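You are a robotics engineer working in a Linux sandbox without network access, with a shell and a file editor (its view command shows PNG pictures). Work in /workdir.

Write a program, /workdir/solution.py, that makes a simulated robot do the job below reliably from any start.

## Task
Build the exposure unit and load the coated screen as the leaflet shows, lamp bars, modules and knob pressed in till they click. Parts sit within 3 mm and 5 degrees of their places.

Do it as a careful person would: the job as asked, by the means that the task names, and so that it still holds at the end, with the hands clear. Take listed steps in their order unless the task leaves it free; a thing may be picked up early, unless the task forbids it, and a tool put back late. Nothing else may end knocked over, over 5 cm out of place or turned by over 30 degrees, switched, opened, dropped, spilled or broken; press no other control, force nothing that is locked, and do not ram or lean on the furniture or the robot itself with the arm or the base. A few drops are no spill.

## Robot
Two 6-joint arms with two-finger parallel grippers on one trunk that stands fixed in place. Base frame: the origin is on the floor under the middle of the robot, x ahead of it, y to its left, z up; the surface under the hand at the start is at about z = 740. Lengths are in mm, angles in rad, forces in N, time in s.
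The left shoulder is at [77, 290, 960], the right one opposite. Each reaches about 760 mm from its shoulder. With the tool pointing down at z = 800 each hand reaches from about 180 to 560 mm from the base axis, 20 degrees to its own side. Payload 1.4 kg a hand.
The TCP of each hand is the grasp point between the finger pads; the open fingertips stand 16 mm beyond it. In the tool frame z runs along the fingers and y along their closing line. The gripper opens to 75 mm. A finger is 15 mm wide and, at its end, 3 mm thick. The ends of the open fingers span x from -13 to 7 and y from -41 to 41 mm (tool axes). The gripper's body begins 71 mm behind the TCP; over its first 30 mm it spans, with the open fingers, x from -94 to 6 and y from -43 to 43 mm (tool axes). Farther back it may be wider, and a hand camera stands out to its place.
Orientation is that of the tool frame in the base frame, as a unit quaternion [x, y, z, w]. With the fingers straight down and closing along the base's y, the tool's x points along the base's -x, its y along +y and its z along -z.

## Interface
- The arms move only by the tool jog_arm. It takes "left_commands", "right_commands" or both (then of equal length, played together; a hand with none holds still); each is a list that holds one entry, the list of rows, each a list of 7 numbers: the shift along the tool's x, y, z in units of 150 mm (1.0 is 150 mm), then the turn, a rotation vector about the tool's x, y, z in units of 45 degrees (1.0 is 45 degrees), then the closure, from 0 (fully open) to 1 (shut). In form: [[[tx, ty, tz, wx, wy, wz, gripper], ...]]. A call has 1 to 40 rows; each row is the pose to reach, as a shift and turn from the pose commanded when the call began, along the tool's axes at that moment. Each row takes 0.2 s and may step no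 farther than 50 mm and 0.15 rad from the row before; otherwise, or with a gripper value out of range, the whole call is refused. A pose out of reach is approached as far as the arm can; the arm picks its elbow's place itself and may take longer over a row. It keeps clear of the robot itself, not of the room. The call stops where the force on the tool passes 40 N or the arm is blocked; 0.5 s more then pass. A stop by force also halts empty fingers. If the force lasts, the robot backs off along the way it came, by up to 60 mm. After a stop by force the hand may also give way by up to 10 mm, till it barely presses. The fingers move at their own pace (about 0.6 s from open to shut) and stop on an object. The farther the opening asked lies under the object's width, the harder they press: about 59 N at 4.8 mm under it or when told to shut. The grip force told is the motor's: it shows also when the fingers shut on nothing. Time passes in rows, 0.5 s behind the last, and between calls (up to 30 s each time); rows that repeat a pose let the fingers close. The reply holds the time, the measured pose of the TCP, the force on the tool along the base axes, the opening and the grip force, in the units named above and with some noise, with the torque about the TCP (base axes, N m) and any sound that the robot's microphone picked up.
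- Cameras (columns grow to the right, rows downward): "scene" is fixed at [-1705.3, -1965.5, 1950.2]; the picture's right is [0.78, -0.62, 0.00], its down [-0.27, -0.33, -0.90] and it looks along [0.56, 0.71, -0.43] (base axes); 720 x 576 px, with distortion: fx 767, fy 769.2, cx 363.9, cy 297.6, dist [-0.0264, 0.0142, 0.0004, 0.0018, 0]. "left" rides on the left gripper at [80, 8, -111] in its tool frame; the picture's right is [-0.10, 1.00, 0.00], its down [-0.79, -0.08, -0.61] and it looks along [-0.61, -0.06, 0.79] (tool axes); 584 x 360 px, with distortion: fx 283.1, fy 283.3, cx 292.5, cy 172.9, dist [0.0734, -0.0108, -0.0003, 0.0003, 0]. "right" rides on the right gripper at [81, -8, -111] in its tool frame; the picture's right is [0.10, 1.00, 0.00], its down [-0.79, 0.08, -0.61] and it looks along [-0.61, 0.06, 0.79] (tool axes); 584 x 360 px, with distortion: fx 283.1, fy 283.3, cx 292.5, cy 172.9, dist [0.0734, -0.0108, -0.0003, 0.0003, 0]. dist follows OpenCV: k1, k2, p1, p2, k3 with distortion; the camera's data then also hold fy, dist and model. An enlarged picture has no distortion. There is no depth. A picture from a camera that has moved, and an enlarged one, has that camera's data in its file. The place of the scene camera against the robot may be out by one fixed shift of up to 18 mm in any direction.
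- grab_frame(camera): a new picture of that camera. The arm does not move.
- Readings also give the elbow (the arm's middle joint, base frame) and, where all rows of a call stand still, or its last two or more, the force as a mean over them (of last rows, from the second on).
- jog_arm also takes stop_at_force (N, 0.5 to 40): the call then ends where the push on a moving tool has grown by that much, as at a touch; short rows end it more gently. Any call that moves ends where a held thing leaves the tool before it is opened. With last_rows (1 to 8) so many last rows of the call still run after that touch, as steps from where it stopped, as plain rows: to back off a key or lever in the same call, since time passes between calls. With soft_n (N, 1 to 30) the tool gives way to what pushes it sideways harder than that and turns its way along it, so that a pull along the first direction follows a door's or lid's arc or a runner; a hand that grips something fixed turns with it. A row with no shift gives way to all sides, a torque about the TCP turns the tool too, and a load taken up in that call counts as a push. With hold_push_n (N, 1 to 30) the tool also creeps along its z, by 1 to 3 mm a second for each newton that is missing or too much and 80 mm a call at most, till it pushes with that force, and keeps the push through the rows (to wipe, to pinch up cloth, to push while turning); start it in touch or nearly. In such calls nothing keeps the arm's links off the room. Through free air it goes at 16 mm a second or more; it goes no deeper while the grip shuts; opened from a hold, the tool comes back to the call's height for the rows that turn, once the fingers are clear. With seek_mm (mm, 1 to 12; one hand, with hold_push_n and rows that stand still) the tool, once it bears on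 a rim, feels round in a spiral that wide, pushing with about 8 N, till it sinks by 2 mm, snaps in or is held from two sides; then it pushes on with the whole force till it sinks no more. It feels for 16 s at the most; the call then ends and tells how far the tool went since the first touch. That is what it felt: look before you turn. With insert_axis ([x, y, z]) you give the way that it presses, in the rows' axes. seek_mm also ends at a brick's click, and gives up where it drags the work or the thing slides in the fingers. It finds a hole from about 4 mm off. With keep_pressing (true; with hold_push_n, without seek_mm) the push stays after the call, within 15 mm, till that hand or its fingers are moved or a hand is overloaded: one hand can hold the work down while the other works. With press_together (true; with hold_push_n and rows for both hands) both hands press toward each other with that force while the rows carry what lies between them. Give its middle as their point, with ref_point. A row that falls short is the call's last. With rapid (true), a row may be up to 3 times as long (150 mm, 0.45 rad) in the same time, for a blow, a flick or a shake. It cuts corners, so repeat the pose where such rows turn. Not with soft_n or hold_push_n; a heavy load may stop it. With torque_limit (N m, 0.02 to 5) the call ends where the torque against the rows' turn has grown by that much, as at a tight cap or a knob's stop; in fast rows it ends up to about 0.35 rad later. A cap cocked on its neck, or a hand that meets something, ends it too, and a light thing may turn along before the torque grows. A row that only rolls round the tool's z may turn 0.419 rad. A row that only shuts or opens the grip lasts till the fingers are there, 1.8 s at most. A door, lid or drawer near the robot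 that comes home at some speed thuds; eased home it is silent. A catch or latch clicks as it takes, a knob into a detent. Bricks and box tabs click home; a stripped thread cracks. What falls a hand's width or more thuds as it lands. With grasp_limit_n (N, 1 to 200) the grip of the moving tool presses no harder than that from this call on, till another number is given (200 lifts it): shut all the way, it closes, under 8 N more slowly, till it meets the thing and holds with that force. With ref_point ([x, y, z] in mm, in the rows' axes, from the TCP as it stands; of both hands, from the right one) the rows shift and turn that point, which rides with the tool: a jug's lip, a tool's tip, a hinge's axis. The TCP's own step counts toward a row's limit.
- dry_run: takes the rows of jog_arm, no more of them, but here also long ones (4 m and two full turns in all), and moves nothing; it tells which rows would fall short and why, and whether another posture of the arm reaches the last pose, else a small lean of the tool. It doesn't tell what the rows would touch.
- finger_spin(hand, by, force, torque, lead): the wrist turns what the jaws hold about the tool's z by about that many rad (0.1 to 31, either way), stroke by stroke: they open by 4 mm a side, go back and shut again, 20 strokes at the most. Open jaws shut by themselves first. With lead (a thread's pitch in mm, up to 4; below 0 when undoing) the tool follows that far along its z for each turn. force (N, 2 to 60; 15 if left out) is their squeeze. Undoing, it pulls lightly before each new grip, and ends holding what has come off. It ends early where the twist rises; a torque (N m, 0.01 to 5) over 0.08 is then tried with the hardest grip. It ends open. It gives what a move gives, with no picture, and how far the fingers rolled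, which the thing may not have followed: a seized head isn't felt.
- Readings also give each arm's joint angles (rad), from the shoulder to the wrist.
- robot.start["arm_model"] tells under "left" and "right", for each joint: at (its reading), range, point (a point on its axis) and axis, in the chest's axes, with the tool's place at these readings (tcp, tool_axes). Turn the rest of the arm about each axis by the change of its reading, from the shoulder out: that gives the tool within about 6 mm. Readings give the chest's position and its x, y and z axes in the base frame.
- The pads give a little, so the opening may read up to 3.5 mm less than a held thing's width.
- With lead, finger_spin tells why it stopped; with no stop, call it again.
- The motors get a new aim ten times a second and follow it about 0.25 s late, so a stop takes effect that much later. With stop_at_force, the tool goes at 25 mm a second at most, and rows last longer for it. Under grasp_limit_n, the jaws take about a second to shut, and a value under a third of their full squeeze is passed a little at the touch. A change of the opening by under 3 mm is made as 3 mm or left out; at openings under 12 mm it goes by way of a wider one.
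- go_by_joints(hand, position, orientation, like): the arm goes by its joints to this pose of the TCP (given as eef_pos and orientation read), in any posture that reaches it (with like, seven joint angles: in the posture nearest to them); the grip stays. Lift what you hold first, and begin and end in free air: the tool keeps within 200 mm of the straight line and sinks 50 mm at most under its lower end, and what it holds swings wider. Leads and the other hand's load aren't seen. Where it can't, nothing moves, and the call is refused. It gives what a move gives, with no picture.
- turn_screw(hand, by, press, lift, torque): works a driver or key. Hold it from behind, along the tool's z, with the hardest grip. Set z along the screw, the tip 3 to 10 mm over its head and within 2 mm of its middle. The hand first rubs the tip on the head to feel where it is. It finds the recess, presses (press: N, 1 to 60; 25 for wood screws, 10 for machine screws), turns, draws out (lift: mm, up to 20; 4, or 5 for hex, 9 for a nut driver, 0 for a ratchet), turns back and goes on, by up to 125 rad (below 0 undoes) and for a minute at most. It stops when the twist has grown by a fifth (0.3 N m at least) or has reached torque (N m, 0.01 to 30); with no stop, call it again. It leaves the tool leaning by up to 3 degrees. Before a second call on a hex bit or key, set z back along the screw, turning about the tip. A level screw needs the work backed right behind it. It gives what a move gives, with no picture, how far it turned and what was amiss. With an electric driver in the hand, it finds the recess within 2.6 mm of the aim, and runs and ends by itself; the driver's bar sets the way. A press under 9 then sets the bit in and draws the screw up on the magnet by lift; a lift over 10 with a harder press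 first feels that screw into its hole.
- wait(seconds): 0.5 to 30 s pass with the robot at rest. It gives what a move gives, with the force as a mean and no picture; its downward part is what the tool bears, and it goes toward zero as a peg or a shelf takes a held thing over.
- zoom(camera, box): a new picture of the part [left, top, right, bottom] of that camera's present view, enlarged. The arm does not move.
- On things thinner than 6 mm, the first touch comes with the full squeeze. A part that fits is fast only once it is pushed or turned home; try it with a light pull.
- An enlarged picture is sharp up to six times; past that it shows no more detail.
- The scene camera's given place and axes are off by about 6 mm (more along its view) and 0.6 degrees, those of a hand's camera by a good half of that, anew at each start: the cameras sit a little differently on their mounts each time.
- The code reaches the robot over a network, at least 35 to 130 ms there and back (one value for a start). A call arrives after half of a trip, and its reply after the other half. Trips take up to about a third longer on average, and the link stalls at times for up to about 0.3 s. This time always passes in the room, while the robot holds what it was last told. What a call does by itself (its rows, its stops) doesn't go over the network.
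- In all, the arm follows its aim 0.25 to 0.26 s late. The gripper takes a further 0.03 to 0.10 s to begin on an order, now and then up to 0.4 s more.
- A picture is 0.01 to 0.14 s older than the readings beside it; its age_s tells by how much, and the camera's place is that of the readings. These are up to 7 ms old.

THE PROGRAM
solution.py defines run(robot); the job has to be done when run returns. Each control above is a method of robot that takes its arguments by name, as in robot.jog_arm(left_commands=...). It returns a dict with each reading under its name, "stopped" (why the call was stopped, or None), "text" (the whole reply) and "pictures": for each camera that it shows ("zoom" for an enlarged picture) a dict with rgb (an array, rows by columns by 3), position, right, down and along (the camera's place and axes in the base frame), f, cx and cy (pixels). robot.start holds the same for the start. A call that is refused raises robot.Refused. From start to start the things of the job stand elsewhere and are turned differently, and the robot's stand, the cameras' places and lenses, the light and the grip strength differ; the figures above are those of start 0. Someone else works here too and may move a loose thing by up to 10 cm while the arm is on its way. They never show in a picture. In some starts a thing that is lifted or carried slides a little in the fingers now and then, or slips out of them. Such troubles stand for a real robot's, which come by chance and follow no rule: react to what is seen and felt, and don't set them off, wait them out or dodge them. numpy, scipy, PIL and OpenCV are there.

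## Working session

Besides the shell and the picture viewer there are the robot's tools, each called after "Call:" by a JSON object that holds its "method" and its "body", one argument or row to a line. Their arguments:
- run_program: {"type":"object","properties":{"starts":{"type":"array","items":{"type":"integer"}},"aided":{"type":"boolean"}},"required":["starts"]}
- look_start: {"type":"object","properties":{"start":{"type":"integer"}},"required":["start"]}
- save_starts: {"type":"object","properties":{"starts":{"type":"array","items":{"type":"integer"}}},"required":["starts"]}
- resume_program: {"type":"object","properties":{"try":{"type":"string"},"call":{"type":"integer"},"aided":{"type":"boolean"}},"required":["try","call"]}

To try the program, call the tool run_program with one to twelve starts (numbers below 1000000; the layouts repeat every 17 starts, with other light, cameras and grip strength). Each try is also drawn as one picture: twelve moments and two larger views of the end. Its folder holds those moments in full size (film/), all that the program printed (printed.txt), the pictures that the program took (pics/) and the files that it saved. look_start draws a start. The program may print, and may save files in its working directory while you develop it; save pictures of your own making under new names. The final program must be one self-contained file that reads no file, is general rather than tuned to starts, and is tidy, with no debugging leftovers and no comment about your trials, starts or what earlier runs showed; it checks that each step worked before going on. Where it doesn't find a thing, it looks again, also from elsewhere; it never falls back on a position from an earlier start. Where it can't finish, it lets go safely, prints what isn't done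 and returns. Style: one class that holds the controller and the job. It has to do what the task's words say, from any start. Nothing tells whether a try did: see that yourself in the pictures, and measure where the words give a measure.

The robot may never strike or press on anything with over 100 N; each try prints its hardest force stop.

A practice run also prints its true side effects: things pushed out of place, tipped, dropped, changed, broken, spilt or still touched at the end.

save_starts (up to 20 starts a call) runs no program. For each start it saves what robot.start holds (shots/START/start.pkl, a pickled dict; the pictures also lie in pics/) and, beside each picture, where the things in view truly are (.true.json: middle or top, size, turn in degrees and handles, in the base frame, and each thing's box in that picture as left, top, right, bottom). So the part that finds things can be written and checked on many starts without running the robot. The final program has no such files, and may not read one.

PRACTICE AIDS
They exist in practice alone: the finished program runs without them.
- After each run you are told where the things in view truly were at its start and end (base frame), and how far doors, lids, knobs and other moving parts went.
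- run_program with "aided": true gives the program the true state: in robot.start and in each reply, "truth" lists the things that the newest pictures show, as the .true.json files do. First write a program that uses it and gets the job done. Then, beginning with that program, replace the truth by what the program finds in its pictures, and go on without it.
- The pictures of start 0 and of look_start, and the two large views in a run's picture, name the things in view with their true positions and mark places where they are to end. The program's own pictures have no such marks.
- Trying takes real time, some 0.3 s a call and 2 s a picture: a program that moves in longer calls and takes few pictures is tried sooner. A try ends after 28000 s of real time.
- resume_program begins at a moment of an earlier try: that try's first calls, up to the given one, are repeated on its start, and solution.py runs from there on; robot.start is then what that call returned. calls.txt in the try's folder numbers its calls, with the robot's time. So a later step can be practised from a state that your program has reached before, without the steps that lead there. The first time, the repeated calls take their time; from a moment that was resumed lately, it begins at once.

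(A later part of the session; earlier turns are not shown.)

```bash
cd /workdir && cat kin.py ex_base.py ak.py ex5.py
```

```text
import numpy as np, cv2
from scipy.spatial.transform import Rotation as Rot
def rv(v): return cv2.Rodrigues(np.asarray(v,float))[0]
def logR(R): return Rot.from_matrix(R).as_rotvec()
def pose(R=None,p=(0,0,0)):
    T=np.eye(4)
    if R is not None: T[:3,:3]=R
    T[:3,3]=p
    return T
def inv(T): return pose(T[:3,:3].T,-T[:3,:3].T@T[:3,3])
def rx(d): return rv([np.radians(d),0,0])
def ry(d): return rv([0,np.radians(d),0])
def rz(d): return rv([0,0,np.radians(d)])
DOWN=np.diag([-1.,1,-1])
class Kin:
    def __init__(s,start,h):
        m=start['arm_model'][h]; k=[0,1,3,4,5,6]
        s.at=np.array(m['at'])[k]; s.rng=np.array(m['range'])[k]
        c=np.array(start['chest position'])
        s.pt=np.array(m['point'])[k]+c; s.ax=np.array(m['axis'])[k]
        s.ax/=np.linalg.norm(s.ax,axis=1)[:,None]
        s.T=pose(Rot.from_matrix(np.array(m['tool_axes']).T).as_matrix(),np.array(m['tcp'])+c)
    def fk(s,q,full=False):
        M=np.eye(4); P=[];A=[]
        for i in range(6):
            P.append(M[:3,:3]@s.pt[i]+M[:3,3]);A.append(M[:3,:3]@s.ax[i])
            R=rv(s.ax[i]*(q[i]-s.at[i])); M=M@pose(R,s.pt[i]-R@s.pt[i])
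        T=M@s.T
        return (T,np.array(P),np.array(A)) if full else T
    def ik(s,T,q0=None,margin=0.03):
        q=np.array(s.at if q0 is None else q0,float)
        for it in range(60):
            F,P,A=s.fk(q,True)
            e=np.r_[T[:3,3]-F[:3,3],200*logR(T[:3,:3]@F[:3,:3].T)]
            if np.linalg.norm(e)<0.1: return q,0
            J=np.vstack([np.cross(A,F[:3,3]-P).T,200*A.T])
            d=np.linalg.solve(J.T@J+25*np.eye(6),J.T@e)
            d*=min(1,0.5/np.abs(d).max())
            q=np.clip(q+d,s.rng[:,0]+margin,s.rng[:,1]-margin)
        return q,np.linalg.norm(e)
import time,pickle
np.set_printoptions(precision=2,suppress=True,linewidth=150)
class Ex:
    def __init__(s,robot):
        s.r=robot; s.last=robot.start
        s.K={h:Kin(robot.start,h) for h in('left','right')}
        s.cmd={h:s.meas(h) for h in s.K}; s.g={h:1-s.last[h+'_width']/75 for h in s.K}
        s.cam={'left':(np.array([80,8,-111.]),np.array([[-.1,1,0],[-.79,-.08,-.61],[-.61,-.06,.79]]).T),'right':(np.array([81,-8,-111.]),np.array([[.1,1,0],[-.79,.08,-.61],[-.61,.06,.79]]).T)}
    def meas(s,h): return pose(Rot.from_quat(s.last[h+'_orientation']).as_matrix(),s.last[h+'_eef_pos'])
    def q(s,h): return np.array(s.last[h+'_joint angles'])[[0,1,3,4,5,6]]
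    def move(s,h,T,g=None,step=35,hold=0,**kw):
        if g is not None: s.g[h]=g
        D=inv(s.cmd[h])@T; w=logR(D[:3,:3])
        n=int(max(1,np.ceil(np.linalg.norm(D[:3,3])/step),np.ceil(np.linalg.norm(w)/0.14)))
        rows=[[*(D[:3,3]*k/n/150),*(w*k/n/(np.pi/4)),float(np.clip(s.g[h],0,1))] for k in list(range(1,n+1))+[n]*hold]
        s.last=s.r.jog_arm(**{h+'_commands':[[[float(x) for x in r] for r in rows]]},**kw)
        s.cmd[h]=T.copy()
        if s.last['stopped']: print('stopped',s.last['stopped']); s.cmd[h]=s.meas(h)
        return s.last
    def view(s,h,P,dist=260,yaw=0,row=-0.3):
        P=np.array(P,float); b=s.K[h].pt[0]
        az=np.degrees(np.arctan2(P[1]-b[1],P[0]-b[0]))
        c,C=s.cam[h]; ray=C@np.array([0,row,1.]); ray/=np.linalg.norm(ray)
        for tilt in range(-20,70,5):
            R=rz(az)@ry(-tilt)@rz(yaw)@DOWN
            T=pose(R,P-R@(c+dist*ray))
            if s.K[h].ik(T,s.q(h),0.1)[1]<1 and T[2,3]>830: break
        else: print('no view',P); return
        s.move(h,T); return T
    def zoomat(s,h,P,half):
        c,C=s.cam[h]; T=s.meas(h)
        p=C.T@(T[:3,:3].T@(np.array(P)-T[:3,3])-c); u=292.5+283*p[0]/p[2]; v=172.9+283*p[1]/p[2]
        hh=min(180,max(30,283*half/p[2])); hw=hh*584/360
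        u=np.clip(u,hw,584-hw); v=np.clip(v,hh,360-hh)
        return s.r.zoom(camera=h,box=[int(u-hw),int(v-hh),int(u+hw),int(v+hh)])
def turn(axis,a):
    a=np.asarray(a,float);c,s=np.cos(a),np.sin(a);i,j=(axis+1)%3,(axis+2)%3
    R=np.zeros(a.shape+(3,3));R[...,axis,axis]=1;R[...,i,i]=R[...,j,j]=c;R[...,j,i]=s;R[...,i,j]=-s
    return R
class AK:
    def __init__(s,start,h):
        K=Kin(start,h);T,P,A=K.fk(np.array([0,0,np.pi/2,np.pi/2,np.pi/2,0]),True)
        s.base=np.r_[P[0,:2],P[1,2]];s.off=P[1,0]-P[0,0];s.l1=P[2,2]-P[1,2];s.fore=(P[3]-P[2])*[1,0,1];s.l3=P[3,2]-P[4,2]
        s.W=DOWN@(np.r_[P[5,:2],P[4,2]]-T[:3,3]);s.sg=np.sign([A[0,2],1,1,1,A[4,0],A[5,2]]);s.z=np.array([0,0,1,1,1,0])*np.pi/2
        s.rng=np.sort((K.rng-s.z[:,None])*s.sg[:,None],1)
    def fk(s,q):
        q=np.asarray(q);Y=turn(2,q[...,0]);a=np.cumsum(q[...,1:4],-1)
        p=[s.off,0,0]+turn(1,a[...,0])@[0,0,s.l1]+turn(1,a[...,1])@s.fore-turn(1,a[...,2])@[0,0,s.l3]
        T=np.zeros(q.shape[:-1]+(4,4));T[...,3,3]=1
        R=T[...,:3,:3]=Y@turn(1,a[...,2])@turn(0,q[...,4])@turn(2,q[...,5])@DOWN
        T[...,:3,3]=s.base+(Y@p[...,None])[...,0]-R@s.W
        return T
    def ik(s,T):
        R=T[...,:3,:3];W=T[...,:3,3]+R@s.W-s.base;a=np.arctan2(W[...,1],W[...,0])
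        M=turn(2,-a)@R@DOWN;p=np.arctan2(M[...,0,2],M[...,2,2]);b=-np.arcsin(np.clip(M[...,1,2],-1,1));c=np.arctan2(M[...,1,0],M[...,1,1])
        x=np.hypot(W[...,0],W[...,1])-s.off+s.l3*np.sin(p);z=W[...,2]+s.l3*np.cos(p);l2=np.linalg.norm(s.fore)
        k=(x*x+z*z-s.l1**2-l2**2)/(2*s.l1*l2);e=np.arccos(np.clip(k,-1,1))
        sh=np.arctan2(x,z)-np.arctan2(l2*np.sin(e),s.l1+l2*np.cos(e));e=e-np.arctan2(s.fore[0],s.fore[2])
        q=np.stack([a,sh,e,p-sh-e,b,c],-1)
        return q,np.minimum(q-s.rng[:,0],s.rng[:,1]-q).min(-1)
def jmove(e,h,T,hold=1,**kw):
    K=AK(e.r.start,h);q0=K.ik(e.cmd[h])[0];q1,m=K.ik(T)
    if m<0.02: print('unreach',q1); return False
    n=2
    while True:
        P=K.fk(q0+(q1-q0)*np.linspace(0,1,n+1)[:,None])
        if max(max(np.linalg.norm(a[:3,3]-b[:3,3])/45,np.linalg.norm(logR(a[:3,:3].T@b[:3,:3]))/.135) for a,b in zip(P,P[1:]))<1: break
        n+=1
    P=list(P[1:])+[P[-1]]*hold
    while P:
        I=inv(e.cmd[h]);rows=[[float(x) for x in[*((I@U)[:3,3]/150),*(logR((I@U)[:3,:3])/(np.pi/4)),np.clip(e.g[h],0,1)]] for U in P[:10]]
        e.last=e.r.jog_arm(**{h+'_commands':[rows]});e.cmd[h]=P[:10][-1];P=P[10:]
        if e.last['stopped'] or 'out of reach' in e.last['text']: print('FAIL',e.last['stopped'],e.last['text'][-250:]);e.cmd[h]=e.meas(h);return False
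    return True
def run(robot):
    e=Ex(robot); D=[]
    def rec(h,r,**k): D.append(dict(h=h,pic=list(r['pictures'].values())[0],q=e.q(h),T=e.meas(h),cmd=e.cmd[h].copy(),w=e.last[h+'_width'],truth=r['truth'],**k))
    c=[t for t in robot.start['truth'] if 'case' in t['name']][0]; P=np.array(c['centre'])
    rng=np.random.default_rng(0)
    def polar(h,az,r,z,t=0):
        s=1 if h=='left' else -1
        return pose(rz(az*s)@ry(-t)@DOWN,np.array([60,300*s,z])+rz(az*s)@[r,0,0])
    for h in('left','right'): e.g[h]=1;jmove(e,h,polar(h,20,240,960))
    for h in('left','right'):
        K=AK(robot.start,h)
        for az,r in((20,240),(-10,240),(-45,240),(-35,390),(-8,390),(18,390)):
            jmove(e,h,polar(h,az,r,960 if r<300 else 940,0 if r<300 else 5));rec(h,robot.zoom(camera=h,box=[0,0,584,360]),kind='survey')
        q=rng.uniform([-1.3,-.3,-.7,-1.2,-.5,-1.8],[1.3,1,1,0,.5,1.8],(60000,6));T=K.fk(q)
        cc,C=e.cam[h];eye=T[:,:3,3]+T[:,:3,:3]@cc;X=np.einsum('ni,nij->nj',P-eye,T[:,:3,:3])@C;d=np.linalg.norm(X,axis=1)
        ok=(K.ik(T)[1]>.1)&(T[:,2,3]>865)&(T[:,0,3]<500)&(T[:,0,3]>250)&(eye[:,0]>190)&(eye[:,0]<540)&(eye[:,2]-P[2]>.6*d)&(np.abs(X[:,0]/X[:,2])<.25)&(np.abs(X[:,1]/X[:,2]+.25)<.1)&(d>260)&(T[:,2,2]<-.8)
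        i=np.flatnonzero(ok);sel=[i[np.argmin(d[i])]]
        for k in range(7):
            sel.append(i[np.argmax(np.linalg.norm((q[i,None]-q[sel])*[1.5,1,1,1,1,.6],axis=2).min(1)/d[i])])
        sel.sort(key=lambda k:q[k,5])
        for n,k in enumerate(sel):
            e.g[h]=0 if n%2==0 else .5
            jmove(e,h,T[k]);rec(h,robot.zoom(camera=h,box=[100,0,484,237]),kind='cal')
        e.g[h]=1;jmove(e,h,polar(h,20,240,960))
    pickle.dump((robot.start,D),open('survey.pkl','wb'))
```

```bash
cd /workdir && cat vis.py t6.py
```

```text
from kin import *
from types import SimpleNamespace as NS
def unit(v): return v/(np.linalg.norm(v,axis=-1,keepdims=True)+1e-12)
def apply(T,P): return np.asarray(P,float)@T[:3,:3].T+T[:3,3]
# polarity: weights on log RGB that are greater inside than outside
POL={'any':(0,0,0),'any2':(0,0,0),'dark':(-.33,-.33,-.33),'light':(.33,.33,.33),'gold':(.6,.4,-1),'purple':(.4,-1,.6),'red':(1,-.6,-.4),'blue':(-1,-.1,.8)}
from scipy.spatial import ConvexHull
PK=list(POL)
def edge(a,b,A,B,pol,r=0,kind=0,w=1,step=2.5):
    a,b,A,B=[np.array(v,float) for v in(a,b,A,B)]
    n=int(np.linalg.norm(b-a)/step+.537); t=(np.arange(n)+.75)/(n+.5)
    return np.c_[a+t[:,None]*(b-a),np.tile(np.r_[unit(b-a),A,B,POL[pol],r,kind,w,PK.index(pol)],(n,1))]
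def hull(V,pol,r=0,step=2.5,w=1):
    V=np.array(V,float);H=ConvexHull(V);Q=H.equations;E={}
    for i,nb in enumerate(H.neighbors):
        for j in nb:
            if Q[i,:3]@Q[j,:3]<.9999 and tuple(Q[i,:3].round(2))<tuple(Q[j,:3].round(2)):
                a,b=sorted(set(H.simplices[i])&set(H.simplices[j]));E[a,b]=edge(V[a],V[b],Q[i,:3],Q[j,:3],pol,r,0,w,step)
    return np.vstack([E[k] for k in sorted(E)])[:None if w else 0],[(np.unique(Q.round(5),axis=0),PK.index(pol))]
def box(cx,cy,lx,ly,z0,z1,pol,r=0,step=2.5,w=1):
    return hull([(cx+s*lx/2,cy+t*ly/2,z) for s in(-1,1) for t in(-1,1) for z in(z0,z1)],pol,r,step,w)
def wall(cx,cy,ang,length,z0,t,h,c,ch):
    """inner face at cx,cy ; outward normal at ang"""
    V=np.array([(x,s*length/2,z) for s in(-1,1) for x,z in((0,0),(t,0),(t,h),(c,h),(0,h-ch))])
    return hull(V@rz(ang).T+[cx,cy,z0],'dark')
def patch(cx,cy,lx,ly,z,pol,step=2.5,w=1):
    c=np.array([cx,cy,z]);h=np.array([lx,ly])/2;I=np.eye(3);E=[]
    for k in(0,1):
        for s in(-1,1):
            m=c+s*h[k]*I[k];E.append(edge(m-h[1-k]*I[1-k],m+h[1-k]*I[1-k],I[2],s*I[k],pol,0,1,w,step))
    return np.vstack(E),[]
def ring(cx,cy,R,z,up,pol,r=0,kind=0,step=2.5,w=1):
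    n=max(12,int(2*np.pi*R/step));a=np.arange(n)*2*np.pi/n
    B=np.c_[np.cos(a),np.sin(a),0*a];A=np.tile([0,0,up],(n,1))
    return np.c_[[cx,cy,z]+R*B,np.cross(A,B),A,B,np.tile(np.r_[POL[pol],r,kind,w,PK.index(pol)],(n,1))],[]
def cyl(cx,cy,R,z0,z1,pol,r=0,step=2.5,w=1):
    O=np.zeros(3);a=np.arange(16)*np.pi/8
    E=[ring(cx,cy,R,z0,-1,pol,r,0,step,w)[0],ring(cx,cy,R,z1,1,pol,r,0,step,w)[0],
       edge([cx,cy,z0],[cx,cy,z1],O,O,pol,R,2,w,step),edge([cx,cy,z1],[cx,cy,z0],O,O,pol,R,2,w,step)]
    Q=np.r_[np.c_[np.cos(a),np.sin(a),0*a,-.98*R-cx*np.cos(a)-cy*np.sin(a)],[[0,0,1,-z1],[0,0,-1,z0]]]
    return np.vstack(E)[:None if w else 0],[(Q,PK.index(pol))]
def model(*ps):
    S=[s for p in ps for s in p[1]]
    return NS(E=np.vstack([p[0] for p in ps]),Q=np.vstack([s[0] for s in S]).astype(np.float32),at=np.cumsum([0]+[len(s[0]) for s in S[:-1]]),mat=np.array([s[1] for s in S]))
def crossings(M,P,eye):
    a=P.astype(np.float32)@M.Q[:,:3].T+M.Q[:,3];d=(M.Q[:,:3]@eye.astype(np.float32)+M.Q[:,3])-a
    t=-a/np.where(d==0,1e-6,d)
    lo=np.maximum.reduceat(np.where(d<0,t,-9),M.at,axis=1);hi=np.minimum.reduceat(np.where(d>=0,t,9),M.at,axis=1)
    return (lo<hi)&(lo<1),hi
def contour(E,eye):
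    C,D,A,B=E[:,:3],E[:,3:6],E[:,6:9],E[:,9:12];r=E[:,15:16];kind=E[:,16]
    v=unit(eye-C);fa=(A*v).sum(1);fb=(B*v).sum(1)
    n=unit(np.cross(D,v))
    out=np.where((kind==1)[:,None],B,A+B)
    n*=np.where((n*out).sum(1)<0,-1,1)[:,None]
    show=np.where(kind==1,fa>.1,(kind==2)|((fa>0)!=(fb>0)))
    return C+r*(n-A-B),n,show,C+np.where((kind==1)[:,None],.1*A,(r*(kind==2)[:,None]+.15)*n)
def outline(M,eye):
    P,n,show,probe=contour(M.E,eye);i=np.flatnonzero(show)
    hit,hi=crossings(M,probe[i],eye)
    i=i[~(hit&((hi>.004)|((M.mat==M.E[i,18:19])&(M.E[i,16:17]!=1)))).any(1)]
    return P[i],M.E[i,3:6],n[i],np.c_[M.E[i],i]
def picture(p):
    rgb=np.asarray(p['rgb']); f,cx,cy=p['f'],p['cx'],p['cy']
    if 'dist' in p: rgb=cv2.undistort(rgb,np.array([[f,0,cx],[0,p['fy'],cy],[0,0,1]]),np.array(p['dist']),None,np.array([[f,0,cx],[0,f,cy],[0,0,1]]))
    return NS(rgb=rgb,img=cv2.GaussianBlur(rgb.astype(np.float32),(0,0),.8),f=f,c=np.array([cx,cy])-.5,T=pose(Rot.from_matrix(np.array([p['right'],p['down'],p['along']]).T).as_matrix(),p['position']),mask=np.zeros(rgb.shape[:2],np.uint8))
def project(pic,X): return pic.c+pic.f*X[...,:2]/np.maximum(X[...,2:],5)
def sample(img,uv): return cv2.remap(img,uv[...,0].astype(np.float32),uv[...,1].astype(np.float32),cv2.INTER_LINEAR,borderMode=cv2.BORDER_REPLICATE)
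def search(pic,M,T,R):
    """T: model in camera"""
    P,D,n,E=outline(M,inv(T)[:3,3])
    X=apply(T,P);u=project(pic,X);H,W=pic.mask.shape
    k=(X[:,2]>30)&(u>4).all(1)&(u<[W-5,H-5]).all(1)
    k[k]=pic.mask[u[k,1].astype(int),u[k,0].astype(int)]==0
    P,D,n,E,X,u=P[k],D[k],n[k],E[k],X[k],u[k]
    if not len(P): return None
    t=unit(project(pic,apply(T,P+.1*D))-u);m=t[:,::-1]*[1,-1]
    m*=np.sign(((project(pic,apply(T,P+.1*n))-u)*m).sum(1))[:,None]
    s=np.arange(-R-3,R+4.);L=u[:,None]+s[:,None]*m[:,None]
    prof=sum(sample(pic.img,L+a*t[:,None]) for a in(-1.5,0,1.5))/3
    g=np.linalg.norm(prof[:,2:]-prof[:,:-2],axis=2)[:,1:-1]
    a,b,c=g[:,:-2],g[:,1:-1],g[:,2:]
    lg=np.log(prof+12);dl=lg[:,1:-5]-lg[:,5:-1]
    pol=E[:,12:15]
    con=np.where(np.abs(pol).sum(1)[:,None]>0,(dl*pol[:,None]).sum(2),np.linalg.norm(dl,axis=2)*.5)
    w=np.clip((con-.03)/.15,0,1)*((b>a)&(b>=c))*b/(b+6)
    off=s[3:-3]+np.clip(.5*(a-c)/(a-2*b+c-1e-6),-.5,.5)
    return NS(P=P,u=u,m=m,off=off,w=w,E=E)
def fit(pic,M,T,sig=(12,8,5,3,2,1.2,1.2),prior=None):
    c0=None
    for sg in sig:
        S=search(pic,M,T,int(2.5*sg)+1)
        if S is None: return T,0,None
        for it in range(4):
            X=apply(T,S.P);d=((project(pic,X)-S.u)*S.m).sum(1)
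            e=S.off-d[:,None];p=S.w*np.exp(-.5*(e/sg)**2);tot=p.sum(1)
            r=(p*e).sum(1)/(tot+1e-9);wt=tot/(tot+.15)*S.E[:,17]
            G=np.c_[S.m,-(S.m*X[:,:2]).sum(1)/X[:,2]]*(pic.f/X[:,2:])
            c=X.mean(0);J=np.c_[G,np.cross(X-c,G)]
            Hh=(J*wt[:,None]).T@J+np.diag([1e-2]*3+[1e3]*3)*sg**2
            x=np.linalg.solve(Hh,J.T@(wt*r));R=rv(x[3:])
            T=pose(R,c-R@c+x[:3])@T
    S.r=r;S.wt=wt;S.good=p.max(1);S.z=X[:,2]
    return T,np.average(S.good>.2,weights=S.E[:,17]),S
def draw(pic,S,sc=1.5):
    im=cv2.resize(pic.rgb[...,::-1],None,fx=sc,fy=sc,interpolation=cv2.INTER_CUBIC)
    for s in S:
      if s is not None:
        for u,g in zip(s.u,s.good): cv2.circle(im,tuple((((u+.5)*sc-.5)*16).astype(int)),12,(0,255,0) if g>.2 else (0,0,255),-1,cv2.LINE_AA,4)
    return im
FING=np.array([[4,0,14],[0,0,16],[-10,0,13],[-52,0,-42],[-60,0,-71],[11,0,-71],[5,0,-13],[4,2,14],[-10,2,13],[4,26,-50],[4,26,-71],[-40,26,-71]],float)
def fingermask(pic,C,w,grow=3):
    I=inv(C)
    for s in(-1,1):
        u=project(pic,apply(I,(FING+[0,w/2,0])*[1,s,1])).astype(np.int32)
        hull=cv2.convexHull(u);cv2.fillConvexPoly(pic.mask,hull,1);cv2.polylines(pic.mask,[hull],True,1,max(1,int(2*grow*pic.f/130)))
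    pic.mask[max(0,int(pic.c[1]+.33*pic.f)):]=1

CP=dict(zf=10,zd=23,zr=23,xk=62.5,tr=3,xb=-40,p=36,xp=52,pw=6,pz=.1,g=.35,t=3,h=6.3,c=1.5,ch=1.9,sl=16.5,sx=55,el=20.6,xs=82.2,ys=-62,xf=100.2,yf=12,xd=100.2,yd=68,dp=6,g2=.3,t2=3,h2=6.3,px=86,py=71,pr=3.3,ph=33,kx=122.2,ky=-62,kr=2.9,kh=35,tc=2.5,tk=2)
def case_model(**k):
    v=NS(**{**CP,**k})
    ps=[box((140+v.xk)/2,0,140-v.xk,190,0,v.zd,'blue',1,6),box(-140+v.tr/2,0,v.tr,190,0,v.zr,'blue',.5,6),box(0,0,278,188,0,v.zf,'any',w=0)]
    ps+=[box((v.xk-140)/2,s*(95-v.tr/2),140+v.xk,v.tr,0,v.zr,'blue',.5,6) for s in(-1,1)]
    ps.append(patch((v.xk-140+v.tr)/2,0,140+v.xk-v.tr,190-2*v.tr,v.zf,'light',6))
    for y in np.array([-1.5,-.5,.5,1.5])*v.p:
        for s in(-1,1):
            ps+=[patch(v.xb+s*v.xp,y,v.pw,v.pw,v.zf+v.pz,'gold',2),wall(v.xb+s*(60+v.g),y,90-90*s,v.el,v.zf,v.t,v.h,v.c,v.ch)]
            ps+=[wall(v.xb+s*v.sx,y+t*(7+v.g),90*t,v.sl,v.zf,v.t,v.h,v.c,v.ch) for t in(-1,1)]
    for i,(x,y,lx,ly) in enumerate(((v.xs,v.ys,24,24),(v.xf,v.yf,40,40),(v.xd,v.yd,50,30))):
        for s in(-1,1):
            e=2*(v.g2+v.t2)
            ps+=[patch(x+v.dp*s,y,v.pw,v.pw,v.zd+v.pz,'gold',2),wall(x+s*(lx/2+v.g2),y,90-90*s,ly+e,v.zd,v.t2,v.h2,v.c,v.ch),wall(x,y+s*(ly/2+v.g2),90*s,lx+e,v.zd,v.t2,v.h2,v.c,v.ch)]
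    for s in(-1,1):
        for t in(-1,1): ps+=[cyl(v.xb+s*v.px,t*v.py,v.pr,v.zf,v.ph,'any2',1,w=.5),ring(v.xb+s*v.px,t*v.py,v.tc,v.ph,1,'any2',0,1,w=.5)]
    ps+=[cyl(v.kx,v.ky,v.kr,v.zd,v.kh,'any2',1,w=.5),ring(v.kx,v.ky,v.tk,v.kh,1,'any2',0,1,w=.5)]
    return model(*ps)
def refine_params(fn,P0,views,free=None,iters=4,sig=2):
    """views: list of [pic,T]"""
    P=dict(P0);free=free or list(P)
    for it in range(iters):
        M=fn(**P);dM=[fn(**{**P,k:P[k]+1e-3}).E for k in free]
        H=np.eye(len(free))*1.;g=np.zeros(len(free));rs=[]
        for v in views:
            T,sc,S=fit(v[0],M,v[1],(3,sig,sig));v[1]=T
            if S is None: continue
            i=S.E[:,19].astype(int);eye=inv(T)[:3,3];P1=contour(M.E[i],eye)[0]
            X=apply(T,P1);G=np.c_[S.m,-(S.m*X[:,:2]).sum(1)/X[:,2]]*(v[0].f/X[:,2:])
            J=np.c_[G,np.cross(X-X.mean(0),G)];Gm=G@T[:3,:3]
            K=np.array([((contour(E[i],eye)[0]-P1)*Gm).sum(1)/1e-3 if E.shape==M.E.shape else 0*i for E in dM]).T
            w=S.wt[:,None];A=np.linalg.inv((J*w).T@J+1e-3*np.eye(6));B=(K*w).T@J
            H+=(K*w).T@K-B@A@B.T;g+=(K*w).T@S.r-B@A@((J*w).T@S.r);rs.append((np.sqrt(np.average(S.r**2,weights=S.wt)),sc))
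        d=np.clip(np.linalg.solve(H,g),-1,1)
        for k,x in zip(free,d):P[k]+=x
        print(np.mean(rs,0))
    sd=np.sqrt(np.diag(np.linalg.inv(H)))
    print(', '.join('%s=%.2f%s'%(k,P[k],'?'*int(s>.1)) for k,s in zip(free,sd)))
    return P
from vis import *
import pickle,sys,json
def moved(p,T):
    E=p[0].copy();E[:,:3]=apply(T,E[:,:3])
    for k in(3,6,9):E[:,k:k+3]=E[:,k:k+3]@T[:3,:3].T
    return E,[]
def disc(x,y,R,z,pol,w=1): return ring(x,y,R,z,1,pol,0,1,w=w)
def frame(lx,ly,t,h,pol,r): return [box(0,s*(ly-t)/2,lx,t,0,h,pol,r,5) for s in(-1,1)]+[box(s*(lx-t)/2,0,t,ly,0,h,pol,r,5) for s in(-1,1)]
MD={
'lamp bar':(lambda h,r,sl,sw,sz,p,lw,lz:model(box(0,0,120,14,0,h,'purple',r),patch(0,0,sl,sw,h+sz,'light'),*[patch(k*p,0,lw,lw,h+lz,'gold',2) for k in range(-3,4)]),dict(h=14,r=.8,sl=110,sw=10,sz=.5,p=15,lw=4.5,lz=1.2)),
'switch module':(lambda h,r,R:model(box(0,0,24,24,0,h,'red',r),cyl(0,0,R,h,23,'any',1)),dict(h=20,r=1,R=8)),
'cooling fan':(lambda h,r,R,hz,Ro:model(box(0,0,40,40,0,h,'dark',r),disc(0,0,R,hz,'light'),disc(0,0,Ro,h,'dark')),dict(h=17.8,r=1,R=6.5,hz=18,Ro=18)),
'timer knob':(lambda R,h,R2,r:model(cyl(0,0,R,0,h,'light',0),cyl(0,0,R2,h,19,'light',r)),dict(R=10.8,h=14,R2=10,r=1.5)),
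'ring weight':(lambda R,r:model(cyl(0,0,26,0,22,'dark',r),disc(0,0,R,22,'dark')),dict(R=8,r=0)),
'corner post':(lambda h,R,r,Rt:model(cyl(0,0,8,0,h,'dark',r),cyl(0,0,R,h,63,'any',.7),disc(0,0,Rt,63,'light')),dict(h=56,R=3,r=0,Rt=2.3)),
'pressure pad':(lambda h1,h2,R,r,i:model(box(0,0,120-i,90-i,0,h1,'dark',0,5),box(0,0,120,90,h1,h2,'gold',r,5),cyl(0,0,R,h2,62,'any',1.5)),dict(h1=14,h2=22,R=7,r=.7,i=0)),
'coated screen':(lambda t,r,z:model(*frame(154,124,t,18,'gold',r),patch(0,0,154-2*t,124-2*t,z,'purple',5),box(0,0,150,120,0,z,'purple',w=0)),dict(t=14,r=.7,z=1)),
'framed glass pane':(lambda t,r,R,z:model(*frame(186,156,t,12,'any',r),*[disc(s*86,u*71,R,12,'dark') for s in(-1,1) for u in(-1,1)]),dict(t=14,r=.3,R=4,z=3)),
'lamp driver':(lambda h,r,p,fw,fl,ll,lh,lz:model(box(0,0,50,30,0,h,'any',r),*[box(k*p,0,fw,fl,h,30,'any',w=0) for k in range(-3,4)],*[patch(k*p,0,fw,fl,30,'light') for k in range(-3,4)],*[moved(patch(0,0,ll,lh,15,'light'),pose(rx(a),[0,0,lz])) for a in(90,-90)]),dict(h=24,r=.8,p=7,fw=2,fl=28,ll=42,lh=10,lz=12)),
}
if __name__=='__main__':
  st,D=pickle.load(open('runs/008_start2/parts.pkl','rb'))
  for n,name,c,yaw in(('031','switch module',[445,-191,760],-173),('031','lamp bar',[485,-190,757],-90),('033','lamp driver',[498,-306,764],47),('035','cooling fan',[343,-261,758],-174),('040','ring weight',[624,-380,757],0),('042','timer knob',[538,-413,749],0),('016','corner post',[368,211,771],0),('014','corner post',[368,211,771],0),('010','framed glass pane',[552,382,755],7),('013','coated screen',[363,396,758],-84),('029','pressure pad',[570,-190,780],-90)):
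    j=json.load(open(f'runs/005_start1/pics/{n}_zoom.json'));j['rgb']=cv2.imread(f'runs/005_start1/pics/{n}_zoom.png')[...,::-1].copy()
    D.append(dict(pic=j,t=dict(name=name,centre=c,yaw=yaw,size=[d for d in D if d.get('t',{}).get('name')==name][0]['t']['size'])))
  rng=np.random.default_rng(0);ims=[]
  for name,(fn,P) in MD.items():
    M=fn(**P);V=[]
    for d in D:
        if d.get('t',{}).get('name')!=name: continue
        t=d['t'];pic=picture(d['pic'])
        if 'T' in d: fingermask(pic,inv(d['T'])@pic.T,d['w'],4)
        best=None
        for k in range(60):
            W=pose(rz(t['yaw']),np.array(t['centre'])-[0,0,t['size'][2]/2]+rng.normal(0,[10,10,3]))
            r=fit(pic,M,inv(pic.T)@W,(16,10,6,4,3,2))
            if r[2] is not None and(best is None or r[2].good.sum()>best[2].good.sum()) and np.linalg.norm((pic.T@r[0]-W)[:3,3])<40:best=r
        V.append([pic,best[0]])
    print(name);P=refine_params(fn,P,V,iters=5,sig=2.5);M=fn(**P)
    for v in V:
        T,s,S=fit(v[0],M,v[1],(2,1.2));im=draw(v[0],[S]);lo=np.maximum((S.u.min(0)*1.5-15).astype(int),0);hi=(S.u.max(0)*1.5+15).astype(int)
        im=im[lo[1]:hi[1],lo[0]:hi[0]];k=260/max(im.shape);im=cv2.resize(im,None,fx=k,fy=k,interpolation=cv2.INTER_AREA);cv2.imwrite(f'tmp/q{len(ims):02d}.png',im);ims.append(1)
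```

```bash
cd /workdir && cat mont.py tab.py && ls runs/009_start0 runs/009_start0/pics | head -80 && python3 tab.py | head -60
```

```text
import sys,cv2,numpy as np
# usage: mont.py out cols scale rot files...
out,cols,sc,rot=sys.argv[1],int(sys.argv[2]),float(sys.argv[3]),int(sys.argv[4])
ims=[cv2.imread(f) for f in sys.argv[5:]]
if rot: ims=[cv2.rotate(i,cv2.ROTATE_180) for i in ims]
ims=[cv2.resize(i,None,fx=sc,fy=sc,interpolation=cv2.INTER_AREA if sc<1 else cv2.INTER_CUBIC) for i in ims]
h=max(i.shape[0] for i in ims);w=max(i.shape[1] for i in ims)
rows=(len(ims)+cols-1)//cols
M=np.zeros((rows*h,cols*w,3),np.uint8)
for k,i in enumerate(ims):
    i=i.copy()
    p=sys.argv[5+k].split('/')
    cv2.putText(i,(p[1] if len(p)>2 else '')+' '+p[-1][:-4],(3,12),0,0.4,(0,255,255),1)
    M[k//cols*h:k//cols*h+i.shape[0],k%cols*w:k%cols*w+i.shape[1]]=i
cv2.imwrite(out,M)
import json,pickle,sys
for s in range(17):
    T={}
    for c in ['scene','left','right']:
        for t in json.load(open(f'shots/{s}/pics/000_{c}.true.json'))['things']:
            T[(t['name'],tuple(t.get('centre',t.get('top',[]))))]=t
    d=pickle.load(open(f'shots/{s}/start.pkl','rb'))
    print('==',s,d['pictures']['scene']['position'],d['pictures']['scene']['f'],d['pictures']['left']['f'],d['chest position'])
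    out=[]
    for k in sorted(T):
        t=T[k]
        ex={a:b for a,b in t.items() if a not in('name','centre','size','yaw','tilt','foot_top_z','box')}
        out.append('%s(%d,%d,%d y%d%s)%s'%(t['name'].split()[-1],*t['centre'],t['yaw'],' T%d'%t['tilt'] if t['tilt'] else '',ex or ''))
    print(' '.join(out))
runs/009_start0:
calls.txt
film
film.png
pics
printed.txt
solution.py
survey.pkl

runs/009_start0/pics:
000_left.json
000_left.png
000_right.json
000_right.png
000_scene.json
000_scene.png
004_zoom.json
004_zoom.png
007_zoom.json
007_zoom.png
009_zoom.json
009_zoom.png
011_zoom.json
011_zoom.png
014_zoom.json
014_zoom.png
016_zoom.json
016_zoom.png
021_zoom.json
021_zoom.png
023_zoom.json
023_zoom.png
026_zoom.json
026_zoom.png
028_zoom.json
028_zoom.png
032_zoom.json
032_zoom.png
035_zoom.json
035_zoom.png
038_zoom.json
038_zoom.png
040_zoom.json
040_zoom.png
044_zoom.json
044_zoom.png
046_zoom.json
046_zoom.png
048_zoom.json
048_zoom.png
051_zoom.json
051_zoom.png
053_zoom.json
053_zoom.png
055_zoom.json
055_zoom.png
059_zoom.json
059_zoom.png
061_zoom.json
061_zoom.png
065_zoom.json
065_zoom.png
067_zoom.json
067_zoom.png
070_zoom.json
070_zoom.png
072_zoom.json
072_zoom.png
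074_zoom.json
074_zoom.png
077_zoom.json
077_zoom.png
== 0 [-1705.3 -1965.5  1950.2] 767.0 283.1 [-0.1, 0.1, 960.2]
screen(349,394,758 y-135) fan(266,-359,756 y-161 T17) post(290,234,780 y-90) post(298,181,748 y-171 T90) post(381,253,780 y-90) post(509,194,767 y175 T51) case(464,43,759 y-92) pane(592,409,755 y-39) bar(302,-247,757 y179) bar(397,-190,757 y-90) bar(441,-190,757 y-90) bar(485,-190,757 y-90) driver(637,-384,758 y-149 T16) pad(570,-190,780 y-90) weight(418,-314,760 y-16) module(520,-347,760 y-56)
== 1 [-1288.2 -1242.6  2299.7] 745.4 283.1 [0.2, 0.1, 960.0]
screen(363,396,758 y-84) fan(343,-261,758 y-174) post(290,237,780 y-17) post(368,211,771 y-28) post(415,195,748 y6 T90) post(482,241,780 y17) case(533,40,759 y-92) pane(552,382,755 y7) bar(319,-135,757 y-32) bar(369,-311,757 y180) bar(422,-398,747 y-10 T90) bar(485,-190,757 y-90) driver(498,-306,764 y47) pad(570,-190,780 y-90) weight(624,-380,757 y-143 T16) module(445,-191,760 y-173)
== 2 [  275.4 -1030.3  1780.8] 389.7 283.1 [0.0, 0.1, 960.0]
screen(419,506,758 y90) fan(474,-294,758 y-84) post(311,461,771 y98) post(343,234,748 y0 T90) post(453,388,780 y-59) post(499,310,780 y-92) case(490,104,759 y-89) pane(626,487,755 y155) bar(335,-79,754 y-60 T6) bar(356,-218,757 y-8) bar(482,-163,757 y-84) bar(526,-159,757 y-84) driver(554,-324,764 y-25) pad(610,-150,780 y-84) weight(687,-323,758 y-16 T16) module(376,-327,760 y-176)
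== 3 [ -75.1  558.  2231.3] 459.1 283.1 [0.0, 0.1, 960.0]
screen(408,393,758 y-89) fan(481,-293,758 y-179) post(314,384,771 y-28) post(316,233,771 y72) post(387,280,780 y60) post(436,266,780 y-89) case(482,48,759 y-94) pane(587,412,755 y-79) bar(338,-146,757 y103) bar(406,-198,757 y-89) bar(450,-198,757 y-89) bar(538,-196,757 y-89) driver(337,-379,764 y-176) pad(623,-194,780 y-89) weight(658,-320,760 y-12) module(554,-330,760 y-94)
== 4 [-1007.5  -824.6  2243.6] 490.3 283.1 [0.1, -0.2, 959.9]
screen(333,453,758 y101) fan(430,-385,755 y68 T15) post(302,214,771 y21) post(393,247,780 y-155) post(486,290,780 y-39) post(558,318,780 y60) case(450,50,759 y-90) pane(570,450,755 y83) bar(310,-154,757 y-180) bar(391,-193,757 y-90) bar(435,-192,757 y-90) bar(479,-192,757 y-90) driver(311,-382,762 y-49 T16) pad(577,-174,780 y83) weight(533,-330,760 y11) module(368,-286,760 y35)
== 5 [-1572.6 -1097.   2061.6] 767.0 283.1 [0.1, 0.0, 960.1]
screen(377,588,758 y-109) fan(407,-218,756 y-78 T18) post(385,362,771 y-106) post(454,469,780 y171) post(670,360,771 y53) case(530,210,759 y-89) pane(650,562,755 y-172) bar(297,-177,747 y-88 T90) bar(340,-10,757 y-144) bar(444,-31,757 y-92) bar(513,-14,757 y62) driver(674,-151,763 y8 T19) pad(617,-39,780 y-92) weight(644,-224,759 y135 T20) module(560,-160,760 y-21) knob(499,-238,751 y3 T90)
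== 6 [-775.7  598.1 2006.2] 444.5 283.1 [0.1, -0.1, 960.0]
screen(405,330,758 y-90) fan(466,-402,758 y93) post(310,342,771 y170) post(311,226,771 y-44) post(517,146,770 y-13 T37) post(561,147,770 y-128 T52) case(531,-1,759 y-90) pane(590,295,755 y-90) bar(332,-176,757 y118) bar(407,-282,757 y-98) bar(482,-280,757 y74) bar(534,-271,757 y-103) driver(526,-388,764 y-94) pad(614,-263,780 y-94) weight(592,-413,760 y-150) module(361,-406,760 y112)
== 7 [-366.5 -844.8 1935.1] 430.0 283.1 [-0.1, -0.0, 960.0]
screen(412,574,758 y-91) fan(368,-81,758 y44) post(315,558,771 y59) post(350,387,771 y136) post(413,383,771 y-3) post(441,435,780 y-135) case(512,195,759 y-89) pane(615,583,755 y81) bar(354,25,757 y118) bar(447,-40,757 y-90) bar(491,-40,757 y-90) bar(535,-40,757 y-90) driver(543,-191,764 y28) pad(615,-58,780 y-74) weight(691,-196,757 y65 T14) module(328,-182,760 y133)
== 8 [-163.2 -934.  1981.4] 408.9 283.1 [0.1, 0.3, 960.1]
screen(397,435,758 y72) fan(662,-371,758 y-147) post(349,205,771 y64) post(386,268,780 y-143) post(461,211,771 y88) post(563,290,780 y106) case(500,50,759 y-90) pane(606,419,755 y-15) bar(341,-194,757 y-89) bar(449,-211,757 y-93) bar(493,-213,757 y-93) bar(537,-215,757 y-93) driver(401,-240,764 y-103) pad(621,-219,780 y-93) weight(387,-366,760 y-171) module(517,-350,760 y-155)
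== 9 [ -396.2 -1162.9  2182.7] 565.6 283.1 [0.1, -0.0, 959.9]
screen(378,532,758 y-116) fan(330,-22,758 y13) post(334,266,771 y-17) post(409,344,767 y-125 T51) post(594,378,780 y-70) post(634,416,780 y71) case(509,236,759 y0) pane(617,578,755 y-41) bar(400,-57,757 y-89) bar(444,-56,757 y-89) bar(490,-65,757 y85) bar(532,-54,757 y-89) driver(460,-166,764 y147) pad(617,-51,780 y-89) weight(622,-223,760 y101) module(443,-231,760 y138)
== 10 [-843.6 -987.6 2258.6] 603.2 283.1 [-0.1, -0.0, 960.0]
screen(355,380,758 y-90) fan(577,-382,758 y52) post(279,182,748 y-1 T90) post(345,280,780 y-109) post(573,222,780 y34) case(477,25,759 y0) pane(567,406,755 y149) bar(359,-205,757 y-90) bar(403,-205,757 y-90) bar(443,-176,757 y-77) bar(491,-205,757 y-90) driver(289,-352,764 y-104) pad(576,-204,780 y-90) weight(554,-314,760 y1) module(616,-291,760 y-74) knob(392,-381,758 y133)
== 11 [-509.  -780.9 2032.8] 463.5 283.1 [0.3, 0.1, 959.8]
screen(378,533,758 y97) fan(497,-282,758 y3) post(334,417,780 y66) post(338,372,780 y92) post(393,269,771 y-54) post(453,320,780 y-74) case(567,105,759 y-88) pane(602,517,755 y44) bar(340,-58,754 y-90 T6) bar(388,-157,757 y-87) bar(432,-154,757 y-87) bar(520,-149,757 y-87) driver(328,-321,764 y-167) pad(605,-144,780 y-87) weight(575,-330,759 y76 T21) module(468,-330,760 y58)
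== 12 [-1112.1  -921.8  2137.8] 523.4 283.1 [0.2, -0.1, 959.9]
screen(355,330,758 y-90) fan(390,-354,758 y90) post(262,278,771 y-123) post(266,345,771 y-157) post(326,208,780 y-120) post(421,192,780 y3) case(356,-1,759 y-100) pane(548,351,755 y62) bar(314,-287,757 y-92) bar(353,-240,757 y-90) bar(397,-240,757 y-90) bar(441,-240,757 y-90) driver(417,-434,761 y-44 T14) pad(570,-240,780 y-90) weight(571,-409,760 y-159) module(286,-388,760 y5)
== 13 [   94.4 -1203.8  1629.1] 379.5 283.1 [-0.0, 0.0, 959.9]
screen(352,463,758 y179) fan(403,-373,758 y167) post(345,178,748 y-4 T90) post(393,322,780 y-15) post(493,210,780 y-88) post(593,216,780 y-119) case(425,42,759 y20) pane(584,410,755 y-141) bar(393,-196,757 y-96) bar(414,-320,757 y-178) bar(437,-201,757 y-96) bar(528,-236,757 y-83) driver(306,-316,764 y-115) pad(626,-263,779 y175 T8) weight(610,-378,758 y168 T18) module(339,-401,752 y-16 T90)
== 14 [ -119.  -1558.   1829.2] 489.4 283.1 [0.1, -0.0, 959.9]
screen(397,406,758 y6) fan(689,-377,755 y-115 T14) post(356,274,780 y-17) post(475,147,771 y147 T51) post(588,147,770 y-169 T48) post(690,251,771 y101) case(500,0,759 y-90) pane(635,374,755 y10) bar(359,-225,757 y-85) bar(403,-240,757 y-90) bar(490,-203,757 y-148) bar(521,-418,757 y-177) driver(537,-354,764 y133) pad(620,-240,780 y-90) weight(620,-370,760 y-90) module(422,-351,760 y145)
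== 15 [-636.2 -773.2 2045.1] 477.3 283.1 [0.0, 0.2, 960.0]
screen(353,408,758 y-94) fan(388,-308,758 y-168) post(319,213,771 y151) post(425,294,780 y-31) post(491,288,780 y-56) post(525,238,780 y-114) case(488,47,759 y90) pane(582,428,755 y132) bar(301,-139,757 y110) bar(350,-201,757 y-87) bar(420,-220,757 y54) bar(482,-195,757 y-87) driver(508,-297,764 y22) pad(567,-191,780 y-87) weight(637,-306,758 y-31 T16) module(293,-321,760 y-96)
== 16 [   83.6 -1071.5  1865.3] 390.6 283.1 [0.1, -0.0, 959.9]
screen(398,394,758 y166) fan(684,-422,753 y-49 T14) post(419,209,780 y-71) post(488,229,780 y-56) post(500,268,780 y70) post(542,285,780 y87) case(542,5,759 y-86) pane(615,401,755 y-11) bar(333,-210,757 y-130) bar(432,-238,757 y-89) bar(476,-238,757 y-89) bar(520,-237,757 y-89) driver(561,-345,764 y44) pad(605,-235,780 y-89) weight(449,-384,760 y-53) module(579,-439,752 y169 T90)
```

View /workdir/start0/pics/000_scene.png

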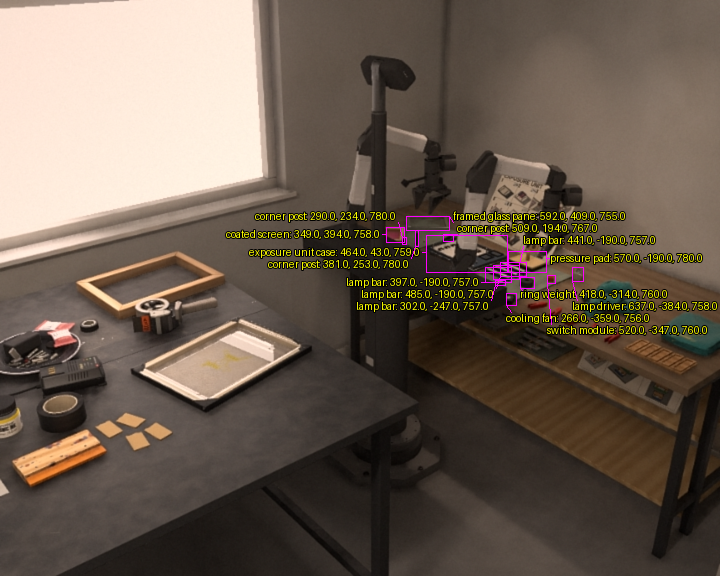

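```bash
cd /workdir && p=runs/009_start0/pics; python3 mont.py m.png 3 1 1 $p/004_zoom.png $p/007_zoom.png $p/009_zoom.png $p/016_zoom.png $p/014_zoom.png $p/011_zoom.png $p/048_zoom.png $p/046_zoom.png $p/044_zoom.png $p/051_zoom.png $p/053_zoom.png $p/055_zoom.png
```

```text
(no output)
```

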